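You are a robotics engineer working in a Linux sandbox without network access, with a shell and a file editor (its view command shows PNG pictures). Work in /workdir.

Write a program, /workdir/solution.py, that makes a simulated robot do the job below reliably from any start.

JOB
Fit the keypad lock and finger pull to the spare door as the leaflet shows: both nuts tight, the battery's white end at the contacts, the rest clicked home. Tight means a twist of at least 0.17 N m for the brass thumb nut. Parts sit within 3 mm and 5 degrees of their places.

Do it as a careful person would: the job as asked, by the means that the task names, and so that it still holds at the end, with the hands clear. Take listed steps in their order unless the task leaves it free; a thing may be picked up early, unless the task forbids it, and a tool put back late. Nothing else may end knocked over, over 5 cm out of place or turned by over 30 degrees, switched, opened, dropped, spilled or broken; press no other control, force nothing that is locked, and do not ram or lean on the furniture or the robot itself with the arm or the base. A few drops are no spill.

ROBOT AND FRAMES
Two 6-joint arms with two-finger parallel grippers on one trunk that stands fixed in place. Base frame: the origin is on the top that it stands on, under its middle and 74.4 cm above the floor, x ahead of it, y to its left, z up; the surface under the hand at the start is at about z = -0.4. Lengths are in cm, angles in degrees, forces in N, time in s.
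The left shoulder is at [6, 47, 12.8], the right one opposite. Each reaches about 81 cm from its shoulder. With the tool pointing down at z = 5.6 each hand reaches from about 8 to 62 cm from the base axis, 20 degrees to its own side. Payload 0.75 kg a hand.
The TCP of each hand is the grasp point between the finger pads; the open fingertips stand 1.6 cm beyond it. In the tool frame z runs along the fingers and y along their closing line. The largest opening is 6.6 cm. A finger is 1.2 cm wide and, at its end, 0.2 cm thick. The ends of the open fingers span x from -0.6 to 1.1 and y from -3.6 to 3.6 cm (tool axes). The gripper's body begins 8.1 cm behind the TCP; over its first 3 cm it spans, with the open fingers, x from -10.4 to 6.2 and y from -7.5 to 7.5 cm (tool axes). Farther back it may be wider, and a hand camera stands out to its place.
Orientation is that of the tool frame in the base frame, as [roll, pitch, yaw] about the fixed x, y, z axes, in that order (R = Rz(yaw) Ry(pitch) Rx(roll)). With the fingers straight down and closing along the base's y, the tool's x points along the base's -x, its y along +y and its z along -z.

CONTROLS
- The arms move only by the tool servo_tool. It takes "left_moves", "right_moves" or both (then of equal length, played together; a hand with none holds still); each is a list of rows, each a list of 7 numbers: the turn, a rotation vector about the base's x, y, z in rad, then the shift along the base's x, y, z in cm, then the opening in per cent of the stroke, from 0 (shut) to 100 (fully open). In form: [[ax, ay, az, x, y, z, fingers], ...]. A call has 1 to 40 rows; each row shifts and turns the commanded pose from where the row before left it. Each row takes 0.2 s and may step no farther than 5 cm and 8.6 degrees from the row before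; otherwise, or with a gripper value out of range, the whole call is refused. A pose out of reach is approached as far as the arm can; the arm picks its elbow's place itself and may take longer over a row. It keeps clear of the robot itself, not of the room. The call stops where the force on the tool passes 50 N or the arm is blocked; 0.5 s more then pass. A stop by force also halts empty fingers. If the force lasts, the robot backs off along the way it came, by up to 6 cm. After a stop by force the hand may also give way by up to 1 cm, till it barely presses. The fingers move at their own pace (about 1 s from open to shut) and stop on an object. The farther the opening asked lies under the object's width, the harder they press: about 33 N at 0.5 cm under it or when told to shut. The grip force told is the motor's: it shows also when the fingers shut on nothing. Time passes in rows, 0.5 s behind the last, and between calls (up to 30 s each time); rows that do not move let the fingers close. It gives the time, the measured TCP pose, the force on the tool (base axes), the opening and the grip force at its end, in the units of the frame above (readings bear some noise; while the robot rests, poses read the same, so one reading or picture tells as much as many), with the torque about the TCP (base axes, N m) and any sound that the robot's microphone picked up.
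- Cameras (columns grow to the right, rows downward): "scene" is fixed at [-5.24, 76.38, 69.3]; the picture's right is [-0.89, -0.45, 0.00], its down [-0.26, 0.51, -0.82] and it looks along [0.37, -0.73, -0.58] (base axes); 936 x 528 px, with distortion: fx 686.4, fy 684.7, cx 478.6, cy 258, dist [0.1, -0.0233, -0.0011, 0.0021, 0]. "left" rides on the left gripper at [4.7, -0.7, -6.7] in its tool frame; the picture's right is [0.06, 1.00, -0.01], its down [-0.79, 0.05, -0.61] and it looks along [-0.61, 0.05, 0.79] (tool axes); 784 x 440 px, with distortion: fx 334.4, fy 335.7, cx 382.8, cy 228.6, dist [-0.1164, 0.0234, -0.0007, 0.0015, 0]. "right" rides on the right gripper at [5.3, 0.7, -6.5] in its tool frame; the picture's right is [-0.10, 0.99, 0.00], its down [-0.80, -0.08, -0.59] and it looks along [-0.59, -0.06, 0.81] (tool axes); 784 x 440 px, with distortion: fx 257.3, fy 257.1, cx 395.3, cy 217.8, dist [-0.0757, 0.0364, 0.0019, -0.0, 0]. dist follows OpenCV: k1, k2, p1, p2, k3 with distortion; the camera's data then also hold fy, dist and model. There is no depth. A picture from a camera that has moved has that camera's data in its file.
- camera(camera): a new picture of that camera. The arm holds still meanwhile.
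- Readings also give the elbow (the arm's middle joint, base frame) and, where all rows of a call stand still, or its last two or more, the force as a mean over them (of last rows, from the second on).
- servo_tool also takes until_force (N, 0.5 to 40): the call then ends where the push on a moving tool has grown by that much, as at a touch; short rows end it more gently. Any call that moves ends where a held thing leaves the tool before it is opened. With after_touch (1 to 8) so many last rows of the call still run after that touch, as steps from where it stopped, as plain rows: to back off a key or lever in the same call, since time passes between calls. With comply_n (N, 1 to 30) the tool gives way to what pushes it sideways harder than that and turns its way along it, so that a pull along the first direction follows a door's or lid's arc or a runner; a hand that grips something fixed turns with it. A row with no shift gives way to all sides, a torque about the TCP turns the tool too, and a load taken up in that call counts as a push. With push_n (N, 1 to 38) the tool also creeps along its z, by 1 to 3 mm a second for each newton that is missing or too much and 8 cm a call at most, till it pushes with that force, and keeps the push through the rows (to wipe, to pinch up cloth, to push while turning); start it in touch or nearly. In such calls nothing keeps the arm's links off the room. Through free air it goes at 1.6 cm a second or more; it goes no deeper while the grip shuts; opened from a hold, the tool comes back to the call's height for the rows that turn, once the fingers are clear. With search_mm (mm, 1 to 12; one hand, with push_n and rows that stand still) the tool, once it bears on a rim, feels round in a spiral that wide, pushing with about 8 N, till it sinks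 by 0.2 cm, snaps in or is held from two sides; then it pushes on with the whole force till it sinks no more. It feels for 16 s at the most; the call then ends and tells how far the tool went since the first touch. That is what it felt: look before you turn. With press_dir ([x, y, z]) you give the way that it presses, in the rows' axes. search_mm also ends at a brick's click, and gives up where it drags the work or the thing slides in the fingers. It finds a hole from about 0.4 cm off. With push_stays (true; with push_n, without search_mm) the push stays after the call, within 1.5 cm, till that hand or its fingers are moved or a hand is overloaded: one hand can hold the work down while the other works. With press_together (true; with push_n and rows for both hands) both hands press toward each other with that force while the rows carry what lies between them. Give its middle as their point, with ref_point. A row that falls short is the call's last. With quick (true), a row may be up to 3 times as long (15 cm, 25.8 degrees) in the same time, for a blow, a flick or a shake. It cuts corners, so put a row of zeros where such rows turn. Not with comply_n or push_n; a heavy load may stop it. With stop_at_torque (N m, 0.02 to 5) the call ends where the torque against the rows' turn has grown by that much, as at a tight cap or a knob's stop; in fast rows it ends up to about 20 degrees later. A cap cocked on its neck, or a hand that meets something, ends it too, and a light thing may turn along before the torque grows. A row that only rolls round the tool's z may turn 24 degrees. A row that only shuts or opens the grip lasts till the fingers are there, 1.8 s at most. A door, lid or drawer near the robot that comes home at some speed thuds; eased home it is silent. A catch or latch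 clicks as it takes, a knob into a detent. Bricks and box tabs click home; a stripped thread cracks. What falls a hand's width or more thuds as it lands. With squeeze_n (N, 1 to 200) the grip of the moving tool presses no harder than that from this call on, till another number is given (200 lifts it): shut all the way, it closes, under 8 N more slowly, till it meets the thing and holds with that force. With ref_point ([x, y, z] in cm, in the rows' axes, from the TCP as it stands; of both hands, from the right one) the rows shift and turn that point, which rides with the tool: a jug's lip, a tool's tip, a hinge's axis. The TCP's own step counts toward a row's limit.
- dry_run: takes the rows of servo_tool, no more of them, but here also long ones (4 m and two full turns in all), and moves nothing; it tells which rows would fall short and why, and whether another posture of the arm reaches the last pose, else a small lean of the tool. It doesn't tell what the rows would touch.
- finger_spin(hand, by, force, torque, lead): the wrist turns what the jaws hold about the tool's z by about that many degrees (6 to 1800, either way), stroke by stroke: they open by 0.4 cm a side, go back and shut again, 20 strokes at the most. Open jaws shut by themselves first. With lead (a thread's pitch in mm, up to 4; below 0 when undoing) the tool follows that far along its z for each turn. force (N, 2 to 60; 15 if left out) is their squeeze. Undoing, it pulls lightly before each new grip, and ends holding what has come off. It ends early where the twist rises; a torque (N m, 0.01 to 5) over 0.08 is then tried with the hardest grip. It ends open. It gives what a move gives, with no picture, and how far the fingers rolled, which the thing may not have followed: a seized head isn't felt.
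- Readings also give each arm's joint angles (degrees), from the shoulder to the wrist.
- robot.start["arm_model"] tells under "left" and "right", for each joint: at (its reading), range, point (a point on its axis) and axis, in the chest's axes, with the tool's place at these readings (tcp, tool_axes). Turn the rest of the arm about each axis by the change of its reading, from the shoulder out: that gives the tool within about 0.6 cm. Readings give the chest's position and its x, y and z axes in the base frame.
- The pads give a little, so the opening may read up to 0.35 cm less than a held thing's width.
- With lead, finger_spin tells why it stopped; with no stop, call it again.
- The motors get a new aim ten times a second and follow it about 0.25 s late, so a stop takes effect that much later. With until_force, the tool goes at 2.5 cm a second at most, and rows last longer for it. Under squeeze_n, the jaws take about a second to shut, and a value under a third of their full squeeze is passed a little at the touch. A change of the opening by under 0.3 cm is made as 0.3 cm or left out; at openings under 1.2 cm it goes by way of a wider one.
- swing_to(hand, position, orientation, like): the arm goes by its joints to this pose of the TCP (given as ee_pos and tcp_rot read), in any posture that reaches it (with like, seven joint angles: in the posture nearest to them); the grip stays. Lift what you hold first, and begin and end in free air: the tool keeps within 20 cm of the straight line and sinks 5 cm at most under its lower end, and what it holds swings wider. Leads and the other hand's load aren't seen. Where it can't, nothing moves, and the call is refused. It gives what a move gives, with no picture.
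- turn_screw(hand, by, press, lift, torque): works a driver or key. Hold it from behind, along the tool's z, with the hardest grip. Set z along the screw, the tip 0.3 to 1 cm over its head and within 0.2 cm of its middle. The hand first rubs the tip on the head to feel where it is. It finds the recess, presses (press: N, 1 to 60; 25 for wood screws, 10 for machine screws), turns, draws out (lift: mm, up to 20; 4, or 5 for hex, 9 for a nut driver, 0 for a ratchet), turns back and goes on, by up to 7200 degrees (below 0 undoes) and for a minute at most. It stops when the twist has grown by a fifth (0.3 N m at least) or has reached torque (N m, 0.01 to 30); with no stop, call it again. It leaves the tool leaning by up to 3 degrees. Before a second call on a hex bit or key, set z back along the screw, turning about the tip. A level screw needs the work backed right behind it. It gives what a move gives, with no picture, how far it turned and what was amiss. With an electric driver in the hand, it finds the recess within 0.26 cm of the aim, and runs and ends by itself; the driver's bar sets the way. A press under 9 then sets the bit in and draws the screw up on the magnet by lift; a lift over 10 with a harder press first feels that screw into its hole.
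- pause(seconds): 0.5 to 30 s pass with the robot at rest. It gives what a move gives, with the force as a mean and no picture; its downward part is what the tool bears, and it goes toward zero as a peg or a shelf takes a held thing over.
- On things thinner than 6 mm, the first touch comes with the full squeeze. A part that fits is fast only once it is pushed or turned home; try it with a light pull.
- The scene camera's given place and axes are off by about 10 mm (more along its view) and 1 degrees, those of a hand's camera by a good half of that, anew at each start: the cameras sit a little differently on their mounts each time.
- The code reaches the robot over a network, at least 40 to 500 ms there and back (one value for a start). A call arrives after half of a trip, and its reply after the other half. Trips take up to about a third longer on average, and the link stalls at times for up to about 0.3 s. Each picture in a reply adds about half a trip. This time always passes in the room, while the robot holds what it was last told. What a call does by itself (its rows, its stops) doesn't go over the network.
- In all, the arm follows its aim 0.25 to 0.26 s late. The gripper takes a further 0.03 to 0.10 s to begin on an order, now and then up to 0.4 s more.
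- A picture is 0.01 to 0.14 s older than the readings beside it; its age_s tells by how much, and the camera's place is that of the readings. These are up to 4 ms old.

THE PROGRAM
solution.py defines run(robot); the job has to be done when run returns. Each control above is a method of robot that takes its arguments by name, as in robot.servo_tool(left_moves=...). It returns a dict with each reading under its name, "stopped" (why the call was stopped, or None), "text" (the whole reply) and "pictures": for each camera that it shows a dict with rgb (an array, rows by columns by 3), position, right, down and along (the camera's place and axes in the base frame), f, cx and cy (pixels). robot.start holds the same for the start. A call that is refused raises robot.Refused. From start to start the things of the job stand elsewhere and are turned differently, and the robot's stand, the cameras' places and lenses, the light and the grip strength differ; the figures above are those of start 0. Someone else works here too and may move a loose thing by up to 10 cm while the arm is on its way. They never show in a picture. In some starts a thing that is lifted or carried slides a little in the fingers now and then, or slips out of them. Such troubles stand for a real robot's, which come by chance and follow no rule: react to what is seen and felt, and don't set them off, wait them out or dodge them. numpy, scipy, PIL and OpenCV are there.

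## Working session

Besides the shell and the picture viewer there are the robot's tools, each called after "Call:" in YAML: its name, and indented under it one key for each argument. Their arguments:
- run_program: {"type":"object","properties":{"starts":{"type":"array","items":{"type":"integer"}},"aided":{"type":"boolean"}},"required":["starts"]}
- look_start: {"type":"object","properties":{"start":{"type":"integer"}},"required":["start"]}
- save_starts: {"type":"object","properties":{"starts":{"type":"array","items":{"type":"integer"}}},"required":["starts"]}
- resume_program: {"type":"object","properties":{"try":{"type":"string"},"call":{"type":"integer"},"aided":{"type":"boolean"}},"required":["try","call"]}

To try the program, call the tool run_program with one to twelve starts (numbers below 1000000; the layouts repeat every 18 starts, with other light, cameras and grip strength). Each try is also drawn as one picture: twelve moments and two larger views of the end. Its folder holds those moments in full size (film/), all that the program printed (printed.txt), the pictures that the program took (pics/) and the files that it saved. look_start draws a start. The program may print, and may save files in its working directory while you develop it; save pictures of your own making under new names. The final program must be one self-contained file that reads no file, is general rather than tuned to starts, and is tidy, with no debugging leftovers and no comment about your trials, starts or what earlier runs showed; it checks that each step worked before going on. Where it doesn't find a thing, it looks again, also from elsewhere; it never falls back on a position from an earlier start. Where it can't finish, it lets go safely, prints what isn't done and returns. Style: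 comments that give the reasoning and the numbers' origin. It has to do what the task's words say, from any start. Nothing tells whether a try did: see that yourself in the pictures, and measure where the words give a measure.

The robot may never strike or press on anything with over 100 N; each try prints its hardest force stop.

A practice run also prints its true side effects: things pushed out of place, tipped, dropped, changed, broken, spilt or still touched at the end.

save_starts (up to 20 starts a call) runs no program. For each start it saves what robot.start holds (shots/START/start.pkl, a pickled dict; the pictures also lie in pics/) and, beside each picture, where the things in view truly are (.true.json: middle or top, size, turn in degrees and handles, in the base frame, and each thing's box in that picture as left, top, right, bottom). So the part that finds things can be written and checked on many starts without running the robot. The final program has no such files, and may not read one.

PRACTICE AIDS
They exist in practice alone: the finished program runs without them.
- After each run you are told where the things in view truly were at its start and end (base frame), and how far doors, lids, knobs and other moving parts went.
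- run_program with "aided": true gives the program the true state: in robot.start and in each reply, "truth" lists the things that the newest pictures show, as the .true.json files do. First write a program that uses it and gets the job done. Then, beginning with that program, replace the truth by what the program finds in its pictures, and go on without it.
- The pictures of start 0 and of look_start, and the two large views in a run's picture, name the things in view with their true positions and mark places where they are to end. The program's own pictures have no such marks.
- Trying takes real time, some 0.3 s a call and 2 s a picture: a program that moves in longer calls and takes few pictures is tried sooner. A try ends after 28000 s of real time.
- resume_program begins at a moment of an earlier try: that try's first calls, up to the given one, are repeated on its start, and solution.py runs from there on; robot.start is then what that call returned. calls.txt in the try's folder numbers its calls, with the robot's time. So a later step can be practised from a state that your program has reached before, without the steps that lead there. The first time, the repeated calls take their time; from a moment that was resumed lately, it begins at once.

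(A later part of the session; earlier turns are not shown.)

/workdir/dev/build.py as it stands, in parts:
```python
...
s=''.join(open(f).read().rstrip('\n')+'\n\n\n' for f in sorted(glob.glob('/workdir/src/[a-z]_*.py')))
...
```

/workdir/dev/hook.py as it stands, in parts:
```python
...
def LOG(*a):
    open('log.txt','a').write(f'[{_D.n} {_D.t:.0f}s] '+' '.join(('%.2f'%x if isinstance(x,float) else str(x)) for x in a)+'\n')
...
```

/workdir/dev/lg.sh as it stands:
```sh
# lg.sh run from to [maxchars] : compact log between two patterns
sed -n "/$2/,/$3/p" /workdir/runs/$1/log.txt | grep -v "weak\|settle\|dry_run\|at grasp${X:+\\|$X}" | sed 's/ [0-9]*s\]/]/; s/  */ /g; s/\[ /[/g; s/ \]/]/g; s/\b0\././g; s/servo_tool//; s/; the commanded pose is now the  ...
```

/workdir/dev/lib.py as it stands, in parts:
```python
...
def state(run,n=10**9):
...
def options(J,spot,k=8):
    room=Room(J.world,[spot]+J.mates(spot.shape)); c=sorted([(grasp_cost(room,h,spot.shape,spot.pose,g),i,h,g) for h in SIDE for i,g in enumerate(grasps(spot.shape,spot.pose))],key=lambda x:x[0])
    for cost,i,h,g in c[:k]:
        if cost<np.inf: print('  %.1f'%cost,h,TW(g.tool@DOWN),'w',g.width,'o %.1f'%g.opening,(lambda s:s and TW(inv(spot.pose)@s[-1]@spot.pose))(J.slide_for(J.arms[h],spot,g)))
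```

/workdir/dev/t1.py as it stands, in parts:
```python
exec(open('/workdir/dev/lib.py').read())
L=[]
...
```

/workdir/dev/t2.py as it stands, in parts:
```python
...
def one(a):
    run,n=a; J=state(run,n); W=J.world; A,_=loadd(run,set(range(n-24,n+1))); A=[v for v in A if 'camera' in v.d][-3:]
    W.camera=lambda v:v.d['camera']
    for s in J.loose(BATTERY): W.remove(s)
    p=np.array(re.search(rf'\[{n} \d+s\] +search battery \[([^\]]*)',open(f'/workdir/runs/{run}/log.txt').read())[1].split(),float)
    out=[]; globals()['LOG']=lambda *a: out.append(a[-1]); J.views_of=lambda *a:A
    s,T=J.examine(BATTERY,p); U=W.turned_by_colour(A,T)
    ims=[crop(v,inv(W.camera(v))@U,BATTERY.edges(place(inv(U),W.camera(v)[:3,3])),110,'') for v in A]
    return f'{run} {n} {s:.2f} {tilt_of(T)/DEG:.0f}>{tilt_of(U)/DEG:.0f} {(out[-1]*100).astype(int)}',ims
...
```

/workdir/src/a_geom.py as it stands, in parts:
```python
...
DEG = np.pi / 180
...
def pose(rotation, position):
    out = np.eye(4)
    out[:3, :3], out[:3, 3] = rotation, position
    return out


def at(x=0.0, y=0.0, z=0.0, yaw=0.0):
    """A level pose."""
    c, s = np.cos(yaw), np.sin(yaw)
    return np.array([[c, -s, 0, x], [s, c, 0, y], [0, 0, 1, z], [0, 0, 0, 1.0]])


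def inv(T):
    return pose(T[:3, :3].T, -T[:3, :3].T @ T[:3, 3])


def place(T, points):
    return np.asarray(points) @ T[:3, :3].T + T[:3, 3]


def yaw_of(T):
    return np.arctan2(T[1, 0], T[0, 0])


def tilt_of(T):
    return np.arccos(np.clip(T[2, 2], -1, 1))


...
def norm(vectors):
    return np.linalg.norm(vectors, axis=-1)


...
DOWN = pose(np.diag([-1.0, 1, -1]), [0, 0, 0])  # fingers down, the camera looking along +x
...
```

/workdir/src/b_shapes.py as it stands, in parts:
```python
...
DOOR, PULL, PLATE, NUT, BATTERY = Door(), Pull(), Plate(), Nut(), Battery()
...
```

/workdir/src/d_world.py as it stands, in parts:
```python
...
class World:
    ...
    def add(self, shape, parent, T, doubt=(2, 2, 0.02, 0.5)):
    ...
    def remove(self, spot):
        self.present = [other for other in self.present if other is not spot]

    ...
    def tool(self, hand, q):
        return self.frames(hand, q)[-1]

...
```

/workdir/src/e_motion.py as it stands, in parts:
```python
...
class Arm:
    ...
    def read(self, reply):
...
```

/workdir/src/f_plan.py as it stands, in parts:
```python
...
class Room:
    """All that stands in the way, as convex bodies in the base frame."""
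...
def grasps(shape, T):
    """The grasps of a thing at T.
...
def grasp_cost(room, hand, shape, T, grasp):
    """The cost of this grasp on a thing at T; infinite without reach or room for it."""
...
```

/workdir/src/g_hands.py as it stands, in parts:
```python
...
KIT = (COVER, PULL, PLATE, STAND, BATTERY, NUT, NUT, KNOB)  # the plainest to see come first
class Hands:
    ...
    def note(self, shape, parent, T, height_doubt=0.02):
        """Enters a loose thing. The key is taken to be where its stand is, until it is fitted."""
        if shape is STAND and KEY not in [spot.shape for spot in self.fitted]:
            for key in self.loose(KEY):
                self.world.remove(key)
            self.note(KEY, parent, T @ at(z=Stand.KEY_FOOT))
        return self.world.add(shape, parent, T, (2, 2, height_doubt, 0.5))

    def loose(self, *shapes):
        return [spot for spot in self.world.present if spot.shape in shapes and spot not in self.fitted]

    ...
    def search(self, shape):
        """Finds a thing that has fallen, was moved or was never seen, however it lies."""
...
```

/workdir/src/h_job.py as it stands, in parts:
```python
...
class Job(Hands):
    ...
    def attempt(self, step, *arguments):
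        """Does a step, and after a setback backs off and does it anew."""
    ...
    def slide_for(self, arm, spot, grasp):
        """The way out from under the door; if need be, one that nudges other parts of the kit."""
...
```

```bash
cd /workdir; grep -n "class Door" -A52 src/b_shapes.py; cat dev/build.py
```

```text
107:class Door:
108-    """The origin is the middle of the slot, on the top face; the lock goes on the +y side."""
109-    name, face, period, cell = "door", 0.0, 2 * np.pi, 0.5
110-    HEIGHT, LOCK_Y, STUD_X, STUD_TOP = 3.8, 7.5, 6.6, 2.2
111-    leaf, slot, label = rect(36, 37, 0, -5.02), rect(9.36, 2.36), rect(5.24, 7.44, 10, -11.5)
112-    clamps = [(rect(2.4, 3.78, x, 14.61), 0, 0.3) for x in (-13, 13)]
113-    blocks = [(rect(2.4, 2.9, x, 15.05), -3.8, 0) for x in (-13, 13)]
114-    battens = [(rect(3.6, 45, x, -5), -3.8, -1.8) for x in (-13, 13)]
115-    hinges = [(rect(5, 0.6, x, -23.85), -1.3, -0.3) for x in (-12, 12)]
116-    studs = [(rect(0.5, 0.5, x, 7.5), 0, 2.2) for x in (-STUD_X, STUD_X)]
117-    # The leaf in four convex pieces round the slot.
118-    pieces = [(rect(*size), -1.8, 0) for size in ((36, 12.3, 0, 7.33), (36, 22.34, 0, -12.35),
119-                                                  (13.32, 37, 11.34, -5.02), (13.32, 37, -11.34, -5.02))]
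120-    solids = pieces + clamps + blocks + battens + hinges + studs
121-
122-    def __init__(self, near_sides=True):
123-        self.near_sides = near_sides
124-
125-    def edges(self, eye):
126-        rows = [rim(self.slot, 0, DARK, 0.4), rim(self.label, 0, LIGHT, 0.5),
127-                rim(self.leaf, -0.06, ANY, 1.2, self.near_sides | ~facing(self.leaf, eye))]
128-        rows += [rim(top, high, DARK, 0.5, ~facing(top, eye)) for top, _, high in self.clamps]
129-        rows = np.vstack(rows)
130-        return rows[~hidden(rows[:, :3], eye, self.clamps + self.blocks)]
131-
132-
133-class Pull:
134-    name, face, period, cell = "finger pull", 2.0, np.pi, 0.25
135-    flange, body = (rect(10.16, 3.15), 1.55, 1.97), (rect(9.3, 2.2), 0, 1.55)
136-    solids = [flange, body]
137-
138-    def edges(self, eye):
139-        rows = np.vstack([silhouette(*self.flange, eye, BLUE), silhouette(*self.body, eye, BLUE),
140-                          rim(rect(8.62, 1.78), 2.0, DARK)])
141-        return rows[~hidden(rows[:, :3], eye, self.solids)]
142-
143-
144-class Plate:
145-    name, face, period, cell = "lock plate", 1.3, 2 * np.pi, 0.2
146-    TOP, FRAME_X, SPINDLE_X = 1.0, 1.81, -3.41
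147-    body, frame = (rect(16.8, 5.04), 0, TOP), (rect(5.55, 3.34, FRAME_X), TOP, 1.59)
148-    contacts = (rect(0.3, 2.1, 4.42), TOP, 2.4)
149-    spindle = (rect(0.68, 0.68, SPINDLE_X), TOP, 4.38)
150-    solids = [(rect(17.4, 5.6), 0, 0.3), body, frame, contacts, spindle]
151-
152-    def edges(self, eye):
153-        rows = np.vstack([silhouette(*self.frame, eye, DARK), silhouette(*self.spindle, eye, BRASS),
154-                          floor_seen(rect(4.98, 2.77, self.FRAME_X), *self.frame[1:], eye, LIGHT),
155-                          rim(self.body[0], self.TOP, ANY, 0.7)]
156-                         + [rim(disc(0.75, side * Door.STUD_X, 0, 12), self.TOP, DARK)
157-                            for side in (-1, 1)])
158-        return rows[~hidden(rows[:, :3], eye, [self.body, self.contacts, self.spindle])]
159-
import glob,sys,re
s=''.join(open(f).read().rstrip('\n')+'\n\n\n' for f in sorted(glob.glob('/workdir/src/[a-z]_*.py')))
if len(sys.argv)>1 and sys.argv[1]=='final':
    s='\n'.join(l for l in s.split('\n') if not l.endswith('# dev')).rstrip('\n')+'\n'
else:
    for f in sys.argv[1:]: s+=open(f).read()+'\n'
    s+=open('/workdir/dev/hook.py').read()
open('/workdir/solution.py','w').write(s); compile(s,'solution.py','exec')
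```

```bash
cd /workdir; cat > /tmp/t.py <<'EOF'
exec(open('/workdir/dev/lib.py').read())
for run in ('055_start121','038_start103','032_start85'):
    L=open(f'/workdir/runs/{run}/log.txt').read()
    n=int(re.search(r'\[(\d+) \d+s\] == thumb',L)[1])
    J=state(run,n); D=J.world.door.pose
    for sp in J.loose(NUT):
        l=place(inv(D),sp.pose[:3,3]); print(run,sp.pose[:3,3],l)
        if sp.pose[0,3]<25: options(J,sp,4)
    print('\n'.join(re.sub(' +',' ',l)[:120] for l in L.split('\n') if 'fetch thumb' in l or 'slid' in l))
EOF
python /tmp/t.py
```

```text
055_start121 [ 35.75 -31.75  -0.6 ] [ -0.2  -34.63  -3.84]
055_start121 [ 20.54 -19.66  -0.6 ] [-16.89 -24.69  -3.84]
  20.1 right [-0.04 -0.04  2.63] r[  4.7 -11.4  44.8] w 2.5 o 3.4 [-1.25 -2.17  0.  ] r[0. 0. 0.]
  21.1 right [-0.04 -0.04  2.18] r[  4.7 -11.4  44.8] w 2.5 o 3.4 [-1.25 -2.17  0.  ] r[0. 0. 0.]
  21.1 right [-0.18 -0.18  2.71] r[  9.4 -22.7  44.3] w 2.5 o 3.4 [-1.25 -2.17  0.  ] r[0. 0. 0.]
  21.2 right [-0.   -0.08  2.84] r[ 18.8 -18.8  88.6] w 0 o 0.0 [-1.25 -2.17  0.  ] r[0. 0. 0.]
[181 318s] slid 4.50 [ 0.11 -0.37 0.01] r[ 0.1 -0.2 0.1] [ 3.4 -3.7 4.9]
[226 379s] fetch thumb nut right False [ 20.54 -19.66 -0.6 ] [-0.04 -0.04 2.63] r[ 4.7 -11.4 44.8]
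[232 392s] fetch thumb nut right False [ 20.79 -19.75 -0.59] [-0. -0.08 2.84] r[ 18.8 -18.8 88.6]
[249 415s] slid 2.50 [-0.44 0.11 0.16] r[-0.4 -0. -0.3] [2.3 3.4 8.2]
[254 420s] fetch thumb nut right False [ 19.1 -21.29 -0.69] [0.13 0.07 2.03] r[ 0. 0. 30.]
[285 468s] fetch thumb nut left True [26.22 0.58 3.17] [ 0.04 -0.14 2.03] r[ 0. 0. -75.]
[483 854s] fetch thumb nut right False [ 35.75 -31.75 -0.73] [0.13 0.07 2.03] r[ 0. 0. 30.]
[516 907s] fetch thumb nut left True [26.26 0.55 3.18] [ 0.04 -0.14 2.03] r[ 0. 0. -75.]
[779 1406s] slid 2.50 [-0.68 0.51 0.13] r[-0.1 -0.3 -0.6] [-1.4 2.6 2.8]
038_start103 [ 35.75 -31.3   -0.6 ] [ -0.38 -34.41  -3.82]
038_start103 [ 20.54 -19.51  -0.6 ] [-17.01 -24.73  -3.82]
  15.9 right [-0.18 -0.18  2.71] r[  9.4 -22.7  44.3] w 2.5 o 3.4 [-1.25 -2.17  0.  ] r[0. 0. 0.]
  16.4 right [-0.04 -0.04  2.18] r[  4.7 -11.4  44.8] w 2.5 o 3.4 [-1.25 -2.17  0.  ] r[0. 0. 0.]
  18.5 right [-0.01 -0.06  2.63] r[  7.9 -10.2  74.7] w 2.5 o 3.0 [-1.25 -2.17  0.  ] r[0. 0. 0.]
  18.6 right [-0.46 -0.27  1.95] r[  31.3    8.4 -147.1] w 2.5 o 4.1 [-1.25 -2.17  0.  ] r[0. 0. 0.]
[182 315s] slid 4.50 [ 0.1 -0.41 0.02] r[-0.1 0. 0.1] [ 4. -6.1 3.4]
[225 368s] fetch thumb nut right False [ 20.54 -19.51 -0.58] [-0.18 -0.18 2.71] r[ 9.4 -22.7 44.3]
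[231 381s] fetch thumb nut right False [ 20.74 -19.55 -0.55] [-0. -0.08 2.84] r[ 18.8 -18.8 88.6]
[251 408s] slid 2.50 [0.37 0.47 0.64] r[-1.1 1.2 -0.3] [ 1.2 4.9 -1.3]
[256 412s] fetch thumb nut right False [ 18.78 -21.83 -0.65] [0.11 0.11 2.03] r[ 0. 0. 45.]
[455 818s] fetch thumb nut right False [ 19.68 -19.61 0.69] [0. 0.78 0.53] r[-69.3 69.3 69.3]
[500 899s] fetch thumb nut left True [27.58 0.97 3.25] [-0.04 0.14 2.03] r[ 0. 0. 105.]
[685 1268s] fetch thumb nut right False [ 35.75 -31.3 -0.64] [0.13 0.07 2.03] r[ 0. 0. 30.]
[718 1319s] fetch thumb nut left True [26.42 0.48 3.25] [ 0.04 -0.14 2.03] r[ 0. 0. -75.]
[930 1725s] slid 1.50 [-0.81 0.2 0.13] r[ 0. -0.5 -0.3] [4.1 5.4 3.3]
032_start85 [ 35.6  -31.45  -0.59] [ -0.44 -34.52  -3.82]
032_start85 [ 20.39 -19.66  -0.59] [-17.08 -24.84  -3.82]
  13.4 right [-0.18 -0.18  2.71] r[  9.4 -22.7  44.3] w 2.5 o 3.4 [-0.39 -1.45  0.  ] r[0. 0. 0.]
  15.4 right [-0.01 -0.06  2.63] r[  7.9 -10.2  74.7] w 2.5 o 3.0 [-0.39 -1.45  0.  ] r[0. 0. 0.]
  15.9 right [0.08 0.13 2.48] r[ 0.  0. 60.] w 2.5 o 3.0 [-0.39 -1.45  0.  ] r[0. 0. 0.]
  16.2 right [-0.23 -0.13  2.26] r[  6.3 -23.4  29.6] w 2.5 o 4.1 [-0.39 -1.45  0.  ] r[0. 0. 0.]
[188 345s] slid 4.50 [ 0.02 -0.35 0.02] r[-0.1 0. -0.1] [ 4. -4.6 5.6]
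[232 407s] fetch thumb nut right False [ 20.39 -19.66 -0.58] [-0.18 -0.18 2.71] r[ 9.4 -22.7 44.3]
[252 443s] slid 2.50 [-0.33 -0.17 0.12] r[ 0.2 -0. 0.5] [ 3.1 2.9 -0.5]
[266 466s] fetch thumb nut left True [26.24 0.5 3.15] [ 0.04 -0.14 2.03] r[ 0. 0. -75.]
[469 882s] fetch thumb nut right False [ 35.6 -31.45 -0.69] [0.13 0.07 2.03] r[ 0. 0. 30.]
[505 941s] fetch thumb nut left True [26.29 0.79 3.14] [ 0.04 -0.14 2.03] r[ 0. 0. -75.]
[723 1390s] slid 1.50 [-0.58 0.19 0.15] r[-0. -0.1 -0.4] [4. 3.7 5.2]
```

View /workdir/runs/057_start139/film.png

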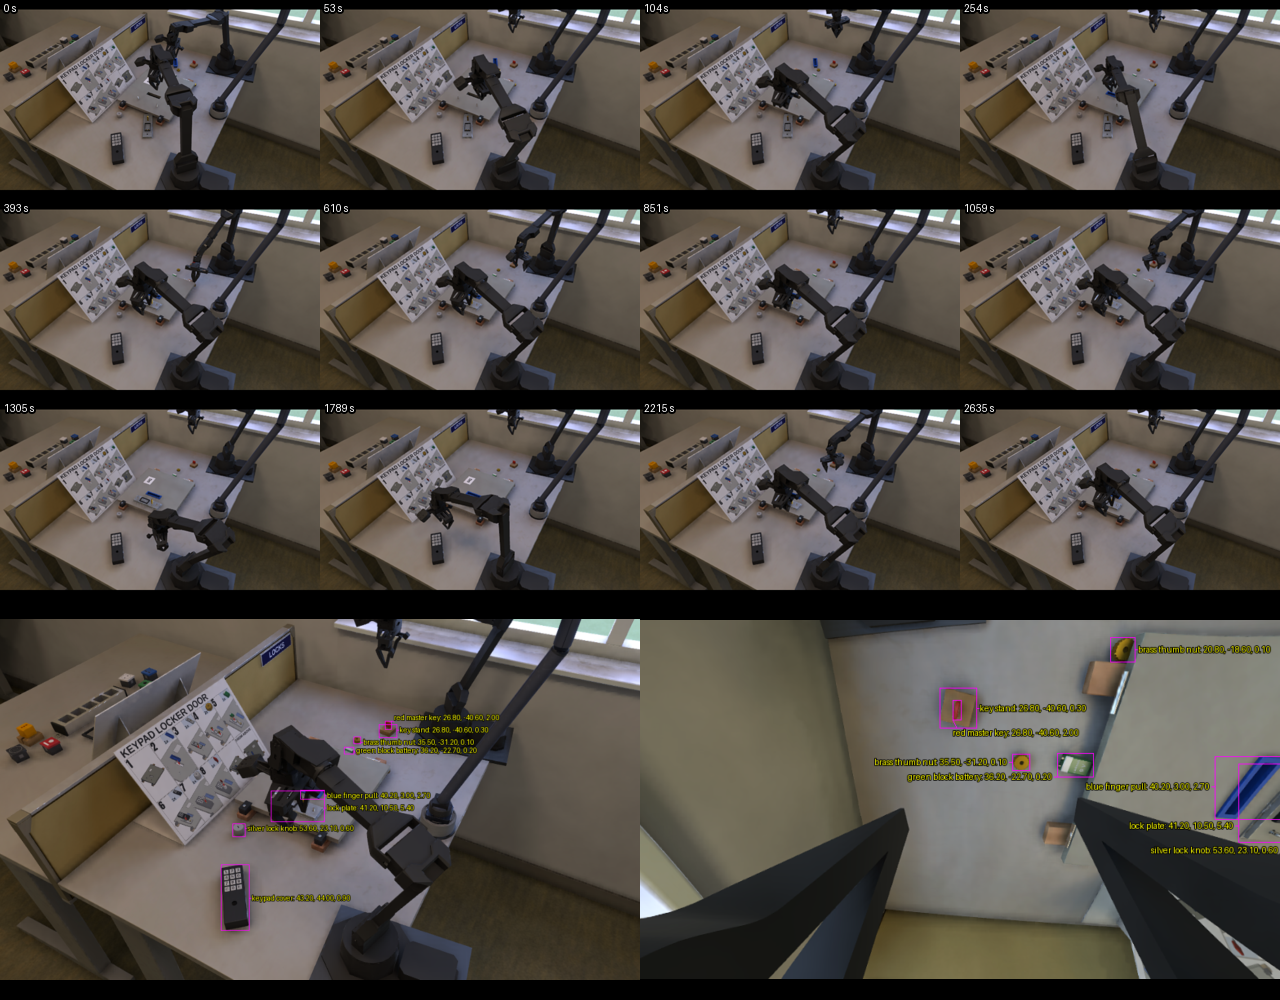

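```bash
cd /workdir; cat > dev/onlynut.py <<'EOF'
def _a(self):
    self.attempt(self.survey)
    for shape in KIT:
        self.attempt(self.locate, shape)
    door=self.world.door
    nuts=sorted(self.loose(NUT),key=lambda s:norm(place(inv(door.pose),s.pose[:3,3])[:2]-[-17,-24]))
    if abs(door.pose[1,3]-8.9)<1.5: return
    self.world.remove(nuts[0]); self.note(NUT,nuts[0].parent,nuts[0].pose)
    LOG('== thumb nut')
    yield self.attempt(self.fetch,NUT,[door.pose@at(-12,-5,0,t) for t in (0,1,2,3,4,5)])
Job.assemble=_a
EOF
python dev/build.py dev/onlynut.py
```

```text
(no output)
```

Call:
run_program:
  starts: [139,142,67,124]
  aided: true

```text
start 139: the program ran to its end; ended at 219 s after 129 calls; force stops 0; side effects: none; picture: runs/058_start139/film.png
truly, at the start (base frame, cm): lock plate middle [35.0, 24.1, 1.6], turned 22.0 degrees; blue finger pull middle [40.4, -38.3, 0.4], turned 22.0 degrees; brass thumb nut middle [20.2, -19.4, 0.1], turned 154.0 degrees; brass thumb nut middle [35.5, -31.2, 0.1], turned 25.0 degrees; green block battery middle [36.2, -22.7, 0.2], turned 166.0 degrees; keypad cover middle [43.2, 44.0, 0.9], turned -147.0 degrees; silver lock knob middle [53.6, 23.1, 0.6], turned -125.0 degrees; red master key middle [26.8, -40.6, 2.0], turned 72.0 degrees; key stand middle [26.8, -40.6, 0.3], turned -108.0 degrees; keypad lock leaflet middle [72.2, 10.0, 13.3], turned -99.0 degrees
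truly, at the end (base frame, cm): lock plate middle [35.0, 24.1, 1.6], turned 22.0 degrees; blue finger pull middle [40.4, -38.3, 0.4], turned 22.0 degrees; brass thumb nut middle [25.6, 1.2, 3.9], turned 162.0 degrees; brass thumb nut middle [35.5, -31.2, 0.1], turned 25.0 degrees; green block battery middle [36.2, -22.7, 0.2], turned 166.0 degrees; keypad cover middle [43.2, 44.0, 0.9], turned -147.0 degrees; silver lock knob middle [53.6, 23.1, 0.6], turned -125.0 degrees; red master key middle [26.8, -40.6, 2.0], turned 72.0 degrees; key stand middle [26.8, -40.6, 0.3], turned -108.0 degrees
Not done: lock plate, near nut, far nut, battery, keypad cover, knob, key, key stand back in its place.

start 142: the program ran to its end; ended at 151 s after 66 calls; force stops 0; side effects: none; picture: runs/058_start142/film.png
truly, at the start (base frame, cm): lock plate middle [39.1, 8.9, 2.0], turned -90.0 degrees; blue finger pull middle [57.4, -24.6, 0.8], turned -56.0 degrees; brass thumb nut middle [22.4, -17.3, 0.5], turned 133.0 degrees; brass thumb nut middle [23.8, -24.5, 0.5], turned -62.0 degrees; green block battery middle [49.4, 32.7, 0.7], turned 123.0 degrees; keypad cover middle [34.2, 33.5, 1.4], turned 110.0 degrees; silver lock knob middle [22.6, -35.3, 1.1], turned -129.0 degrees; red master key middle [38.7, -32.0, 2.5], turned 125.0 degrees; key stand middle [38.7, -32.0, 0.7], turned -55.0 degrees; keypad lock leaflet middle [67.0, 25.3, 12.7], turned -90.0 degrees
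truly, at the end (base frame, cm): lock plate middle [39.1, 8.9, 2.0], turned -90.0 degrees; blue finger pull middle [57.4, -24.6, 0.8], turned -56.0 degrees; brass thumb nut middle [22.4, -17.3, 0.5], turned 133.0 degrees; brass thumb nut middle [23.8, -24.5, 0.5], turned -62.0 degrees; green block battery middle [49.4, 32.7, 0.7], turned 123.0 degrees; keypad cover middle [34.2, 33.5, 1.4], turned 110.0 degrees; silver lock knob middle [22.6, -35.3, 1.1], turned -129.0 degrees; red master key middle [38.7, -32.0, 2.5], turned 125.0 degrees; key stand middle [38.7, -32.0, 0.7], turned -55.0 degrees
Not done: finger pull, lock plate, near nut, far nut, battery, keypad cover, knob, key, key stand back in its place.

start 67: the program ran to its end; ended at 259 s after 140 calls; force stops 0; side effects: none; picture: runs/058_start67/film.png
truly, at the start (base frame, cm): lock plate middle [35.0, 24.1, 1.6], turned 22.0 degrees; blue finger pull middle [40.4, -38.3, 0.4], turned 22.0 degrees; brass thumb nut middle [20.2, -19.4, 0.1], turned 154.0 degrees; brass thumb nut middle [35.5, -31.2, 0.1], turned 25.0 degrees; green block battery middle [36.3, -22.7, 0.2], turned 166.0 degrees; keypad cover middle [43.1, 44.0, 0.9], turned -147.0 degrees; silver lock knob middle [53.6, 23.2, 0.6], turned -125.0 degrees; red master key middle [26.8, -40.6, 2.0], turned 72.0 degrees; key stand middle [26.8, -40.6, 0.3], turned -108.0 degrees; keypad lock leaflet middle [72.2, 10.0, 13.3], turned -98.0 degrees
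truly, at the end (base frame, cm): lock plate middle [35.0, 24.1, 1.6], turned 22.0 degrees; blue finger pull middle [40.4, -38.3, 0.4], turned 22.0 degrees; brass thumb nut middle [26.0, 0.9, 3.9], turned -153.0 degrees; brass thumb nut middle [35.5, -31.2, 0.1], turned 25.0 degrees; green block battery middle [36.3, -22.7, 0.2], turned 166.0 degrees; keypad cover middle [43.1, 44.0, 0.9], turned -147.0 degrees; silver lock knob middle [53.6, 23.2, 0.6], turned -125.0 degrees; red master key middle [26.8, -40.6, 2.0], turned 72.0 degrees; key stand middle [26.8, -40.6, 0.3], turned -108.0 degrees
Trying again: the thumb nut has slipped.
Not done: lock plate, near nut, far nut, battery, keypad cover, knob, key, key stand back in its place.

start 124: the program ran to its end; ended at 143 s after 66 calls; force stops 0; side effects: none; picture: runs/058_start124/film.png
truly, at the start (base frame, cm): lock plate middle [39.1, 8.9, 2.0], turned -90.0 degrees; blue finger pull middle [57.4, -24.5, 0.8], turned -56.0 degrees; brass thumb nut middle [22.4, -17.3, 0.5], turned 134.0 degrees; brass thumb nut middle [23.8, -24.5, 0.5], turned -62.0 degrees; green block battery middle [49.4, 32.7, 0.7], turned 123.0 degrees; keypad cover middle [34.2, 33.5, 1.4], turned 110.0 degrees; silver lock knob middle [22.6, -35.3, 1.1], turned -129.0 degrees; red master key middle [38.7, -32.0, 2.5], turned 125.0 degrees; key stand middle [38.7, -32.0, 0.7], turned -55.0 degrees; keypad lock leaflet middle [67.0, 25.4, 12.7], turned -90.0 degrees
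truly, at the end (base frame, cm): lock plate middle [39.1, 8.9, 2.0], turned -90.0 degrees; blue finger pull middle [57.4, -24.5, 0.8], turned -56.0 degrees; brass thumb nut middle [22.4, -17.3, 0.5], turned 134.0 degrees; brass thumb nut middle [23.8, -24.5, 0.5], turned -62.0 degrees; green block battery middle [49.4, 32.7, 0.7], turned 123.0 degrees; keypad cover middle [34.2, 33.5, 1.4], turned 110.0 degrees; silver lock knob middle [22.6, -35.3, 1.1], turned -129.0 degrees; red master key middle [38.7, -32.0, 2.5], turned 125.0 degrees; key stand middle [38.7, -32.0, 0.7], turned -55.0 degrees
Not done: finger pull, lock plate, near nut, far nut, battery, keypad cover, knob, key, key stand back in its place.
```

```bash
cd /workdir; cp dev/final_d.py solution.py; for s in 142 124; do echo "## $s"; grep "plate\|found" runs/058_start$s/log.txt | sed 's/  */ /g; s/\b0\././g' | cut -c1-150 | head -12; done; for s in 139 67; do echo "## $s"; X="grip" W=140 bash dev/lg.sh 058_start$s "== thumb" "zzz" 2600; done
```

```text
## 142
[63 115s] lock plate .36 (array([59.9, 33.5]), 'truth-est [-20.8 -24.6 -.23] yaw 91.9 tilt 0')
[63 115s] lock plate .87 (array([38.9, 8.7]), 'truth-est [ .2 .2 -.23] yaw -1.9 tilt 0')
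## 124
[63 108s] lock plate .38 (array([58.5, 37.3]), 'truth-est [-19.4 -28.4 -.05] yaw -91.9 tilt 0')
[63 108s] lock plate .91 (array([39.1, 8.7]), 'truth-est [ . .2 -.05] yaw 1.9 tilt 0')
## 139
[63] == thumb nut
[64] fetch thumb nut right True [20.35 -19.65 -.57] [-.04 -.04 2.18] r[4.7 -11.4 44.8]
[68] again thumb nut [(67, .97), (67, .97)]
[69] fetch thumb nut right False [20.87 -19.81 -.79] [. .14 2.72] r[9.4 -9.4 89.6]
[73] again thumb nut [(66, .96), (66, .96)]
[78] hover 48 .81 [-.07 -.05 .17] r[. -. -.]
[83] shut .00 [-.14 -.13 -.62] r[-.4 -.7 .3] [-1.59 -9.41 24.68]
[86] slid 2.50 [-.68 -.33 .06] r[.3 -.7 .] [2.6 5.7 8.]
[91] fetch thumb nut right True [19.44 -21.09 -.84] [.13 .07 2.03] r[. . 30.]
[95] again thumb nut [(67, .97), (67, .97)]
[96] fetch thumb nut right True [19.52 -20.72 -.91] [.11 .11 2.03] r[. . 45.]
[100] again thumb nut [(66, .96), (66, .96)]
[105] hover 58 .84 [-.06 -.04 .18] r[-.2 -.3 .]
[109] shut 2.35 [.05 .01 .04] r[-.3 . -.3] [-.75 -.28 2.66]
[123] put [-.14 .42 .04] r[.5 -.2 .4] .00 [.9 2.5 11.1]
[129] cpu 124.43
## 67
[63] == thumb nut
[64] fetch thumb nut right True [20.35 -19.5 -.47] [-.04 -.04 2.18] r[4.7 -11.4 44.8]
[68] again thumb nut [(61, .88), (60, .87)]
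[72] hover 58 .84 [-.03 -.05 -.07] r[. -.1 .]
[75] hover 57 .83 [-.01 -. -.04] r[.1 . .]
[81] shut 2.32 [.03 .46 -.11] r[-.9 -.2 -1.] [-4.12 .67 4.84]
[84] slid 2.50 [-.37 -.37 .06] r[.3 -.2 .4] [1.7 4.3 3.7]
[85] >  {} stopped in row 6 (right hand): the held thing left the tool
[86] SLIP thumb nut 2.32 .00 [19.13 -22.32 1.18]
[86] !! the thumb nut has slipped
[101] search thumb nut [19.13 -22.32 -.71] [(93, 0), (92, 0), (91, 0), (85, 180), (48, 99), (44, 99)]
[101] found [18.78 -21.76 -.7] truth-est [-.18 .26 .1] yaw -.0 tilt 0
[102] fetch thumb nut right True [18.78 -21.76 -.7] [.11 .11 2.03] r[. . 45.]
[106] again thumb nut [(66, .96), (66, .96)]
[111] hover 58 .84 [-.05 -.09 .16] r[.1 -. .]
[115] hover 59 .86 [-.02 -.01 .03] r[.1 -.1 .]
[119] shut 2.38 [.02 -.04 -.05] r[-.2 .1 -.4] [-.54 .06 3.04]
[134] put [.17 -.03 .02] r[.2 -.1 .] .00 [1.5 2.8 12.5]
[140] cpu 131.42
```

```bash
cd /workdir; cat > /tmp/t.py <<'EOF'
exec(open('/workdir/dev/lib.py').read())
run='058_start139'
J=state(run,70); D=J.world.door.pose
sp=[s for s in J.loose(NUT) if s.pose[0,3]<25][0]; print(place(inv(D),sp.pose[:3,3]), yaw_of(sp.pose))
for lx,ly in ((-16.6,-24.7),(-16.5,-24.2),(-16.3,-23.8),(-16.1,-23.5),(-16.1,-23.1),(-16.1,-22.7)):
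    J.world.remove(sp); p=place(D,[lx,ly,-3.8]); sp=J.world.add(NUT,J.world.bench,at(*p))
    t=time.time(); room=Room(J.world,[sp]); c=sorted([(grasp_cost(room,'right',NUT,sp.pose,g),i,g) for i,g in enumerate(grasps(NUT,sp.pose))],key=lambda x:x[0])
    c=[x for x in c if x[0]<np.inf]; ok=[x for x in c[:60] if J.slide_for(J.arms['right'],sp,x[2]) is not None]
    print((lx,ly),len(c),len(ok),[(round(float(x[0]),1),x[2].width,round(float(tilt_of(x[2].tool@DOWN)/DEG))) for x in ok[:4]],round(time.time()-t,1))
EOF
python /tmp/t.py; python - <<'EOF'
L=[l.split() for l in open('/workdir/runs/057_start139/calls.txt')]
s=''.join({'servo_tool':'s','pause':'p','camera':'C','dry_run':'d'}[l[-1]] for l in L)
for a in range(180,330,50): print(a+1,L[a][1],s[a:a+50])
EOF
```

```text
[-17.   -24.73  -3.8 ] -4.316733319807342e-10
(-16.6, -24.7) 26 26 [(21.1, 0, 24), (25.3, 0, 36), (25.8, 0, 36), (25.9, 0, 12)] 1.5
(-16.5, -24.2) 11 11 [(32.4, 2.5, 0), (33.3, 2.5, 0), (34.0, 2.5, 12), (34.7, 2.5, 0)] 1.4
(-16.3, -23.8) 0 0 [] 0.4
(-16.1, -23.5) 0 0 [] 0.4
(-16.1, -23.1) 0 0 [] 0.4
(-16.1, -22.7) 0 0 [] 0.4
181 302.9 spCssssspCsssspCssssssssssssssspCssssdsspCdspCdsds
231 373.6 pCddspCssspCssssspCsssssddspCsssdspCdspCdspCdspCds
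281 445.7 pCdspCdspCdspCdspCdspCdspCdspCddspCddspCsssdspCdsp
```

```bash
cd /workdir; ls; ls src dev; wc -l src/*; ls runs | tail -20
```

```text
dev
pics
runs
shots
solution.py
src
start0
dev:
all_left0.png
all_left1.png
all_right0.png
all_right1.png
all_scene0.png
all_scene1.png
build.py
cache
cache.py
cal.pkl
calls.py
clear.py
course.py
dims.py
dims2.py
downs.py
drop.py
e1.py
e2.py
e3.py
e4.py
e5.py
ed.py
exp_nut.py
final_a.py
final_b.py
final_c.py
final_d.py
flip.py
force_drag.py
held.py
hook.py
k1.py
k2.py
kin0.py
layouts.py
lg.sh
lib.py
m.jpg
m.png
m0.jpg
m1.jpg
m2.jpg
m3.jpg
meas.py
mont.py
nutoff.py
nutz.py
onlybat.py
onlynut.py
ov.py
peek.py
pic.py
pics.py
rp.py
slips.py
src_ctx3
src_ctx4
src_ctx5
src_ctx6
src_ctx7
src_ctx8
src_ctx9
stuck.py
t1.py
t10.py
t11.py
t12.py
t13.py
t14.py
t15.py
t16.py
t17.py
t18.py
t19.py
t2.py
t20.py
t21.py
t3.py
t30.py
t31.py
t32.py
t33.py
t34.py
t35.py
t36.py
t4.py
t40.py
t41.py
t42.py
t43.py
t5.py
t6.py
t7.py
t8.py
t9.py
under.py
x0.py

src:
a_geom.py
b_shapes.py
c_vision.py
d_world.py
e_motion.py
f_plan.py
g_hands.py
h_job.py
   164 src/a_geom.py
   320 src/b_shapes.py
   222 src/c_vision.py
   255 src/d_world.py
   235 src/e_motion.py
   214 src/f_plan.py
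   473 src/g_hands.py
   451 src/h_job.py
  2334 total
055_start122
055_start123
055_start125
055_start126
055_start127
055_start60
056_start122
057_start139
057_start140
057_start141
057_start142
057_start143
057_start144
057_start145
057_start146
057_start147
058_start124
058_start139
058_start142
058_start67
```

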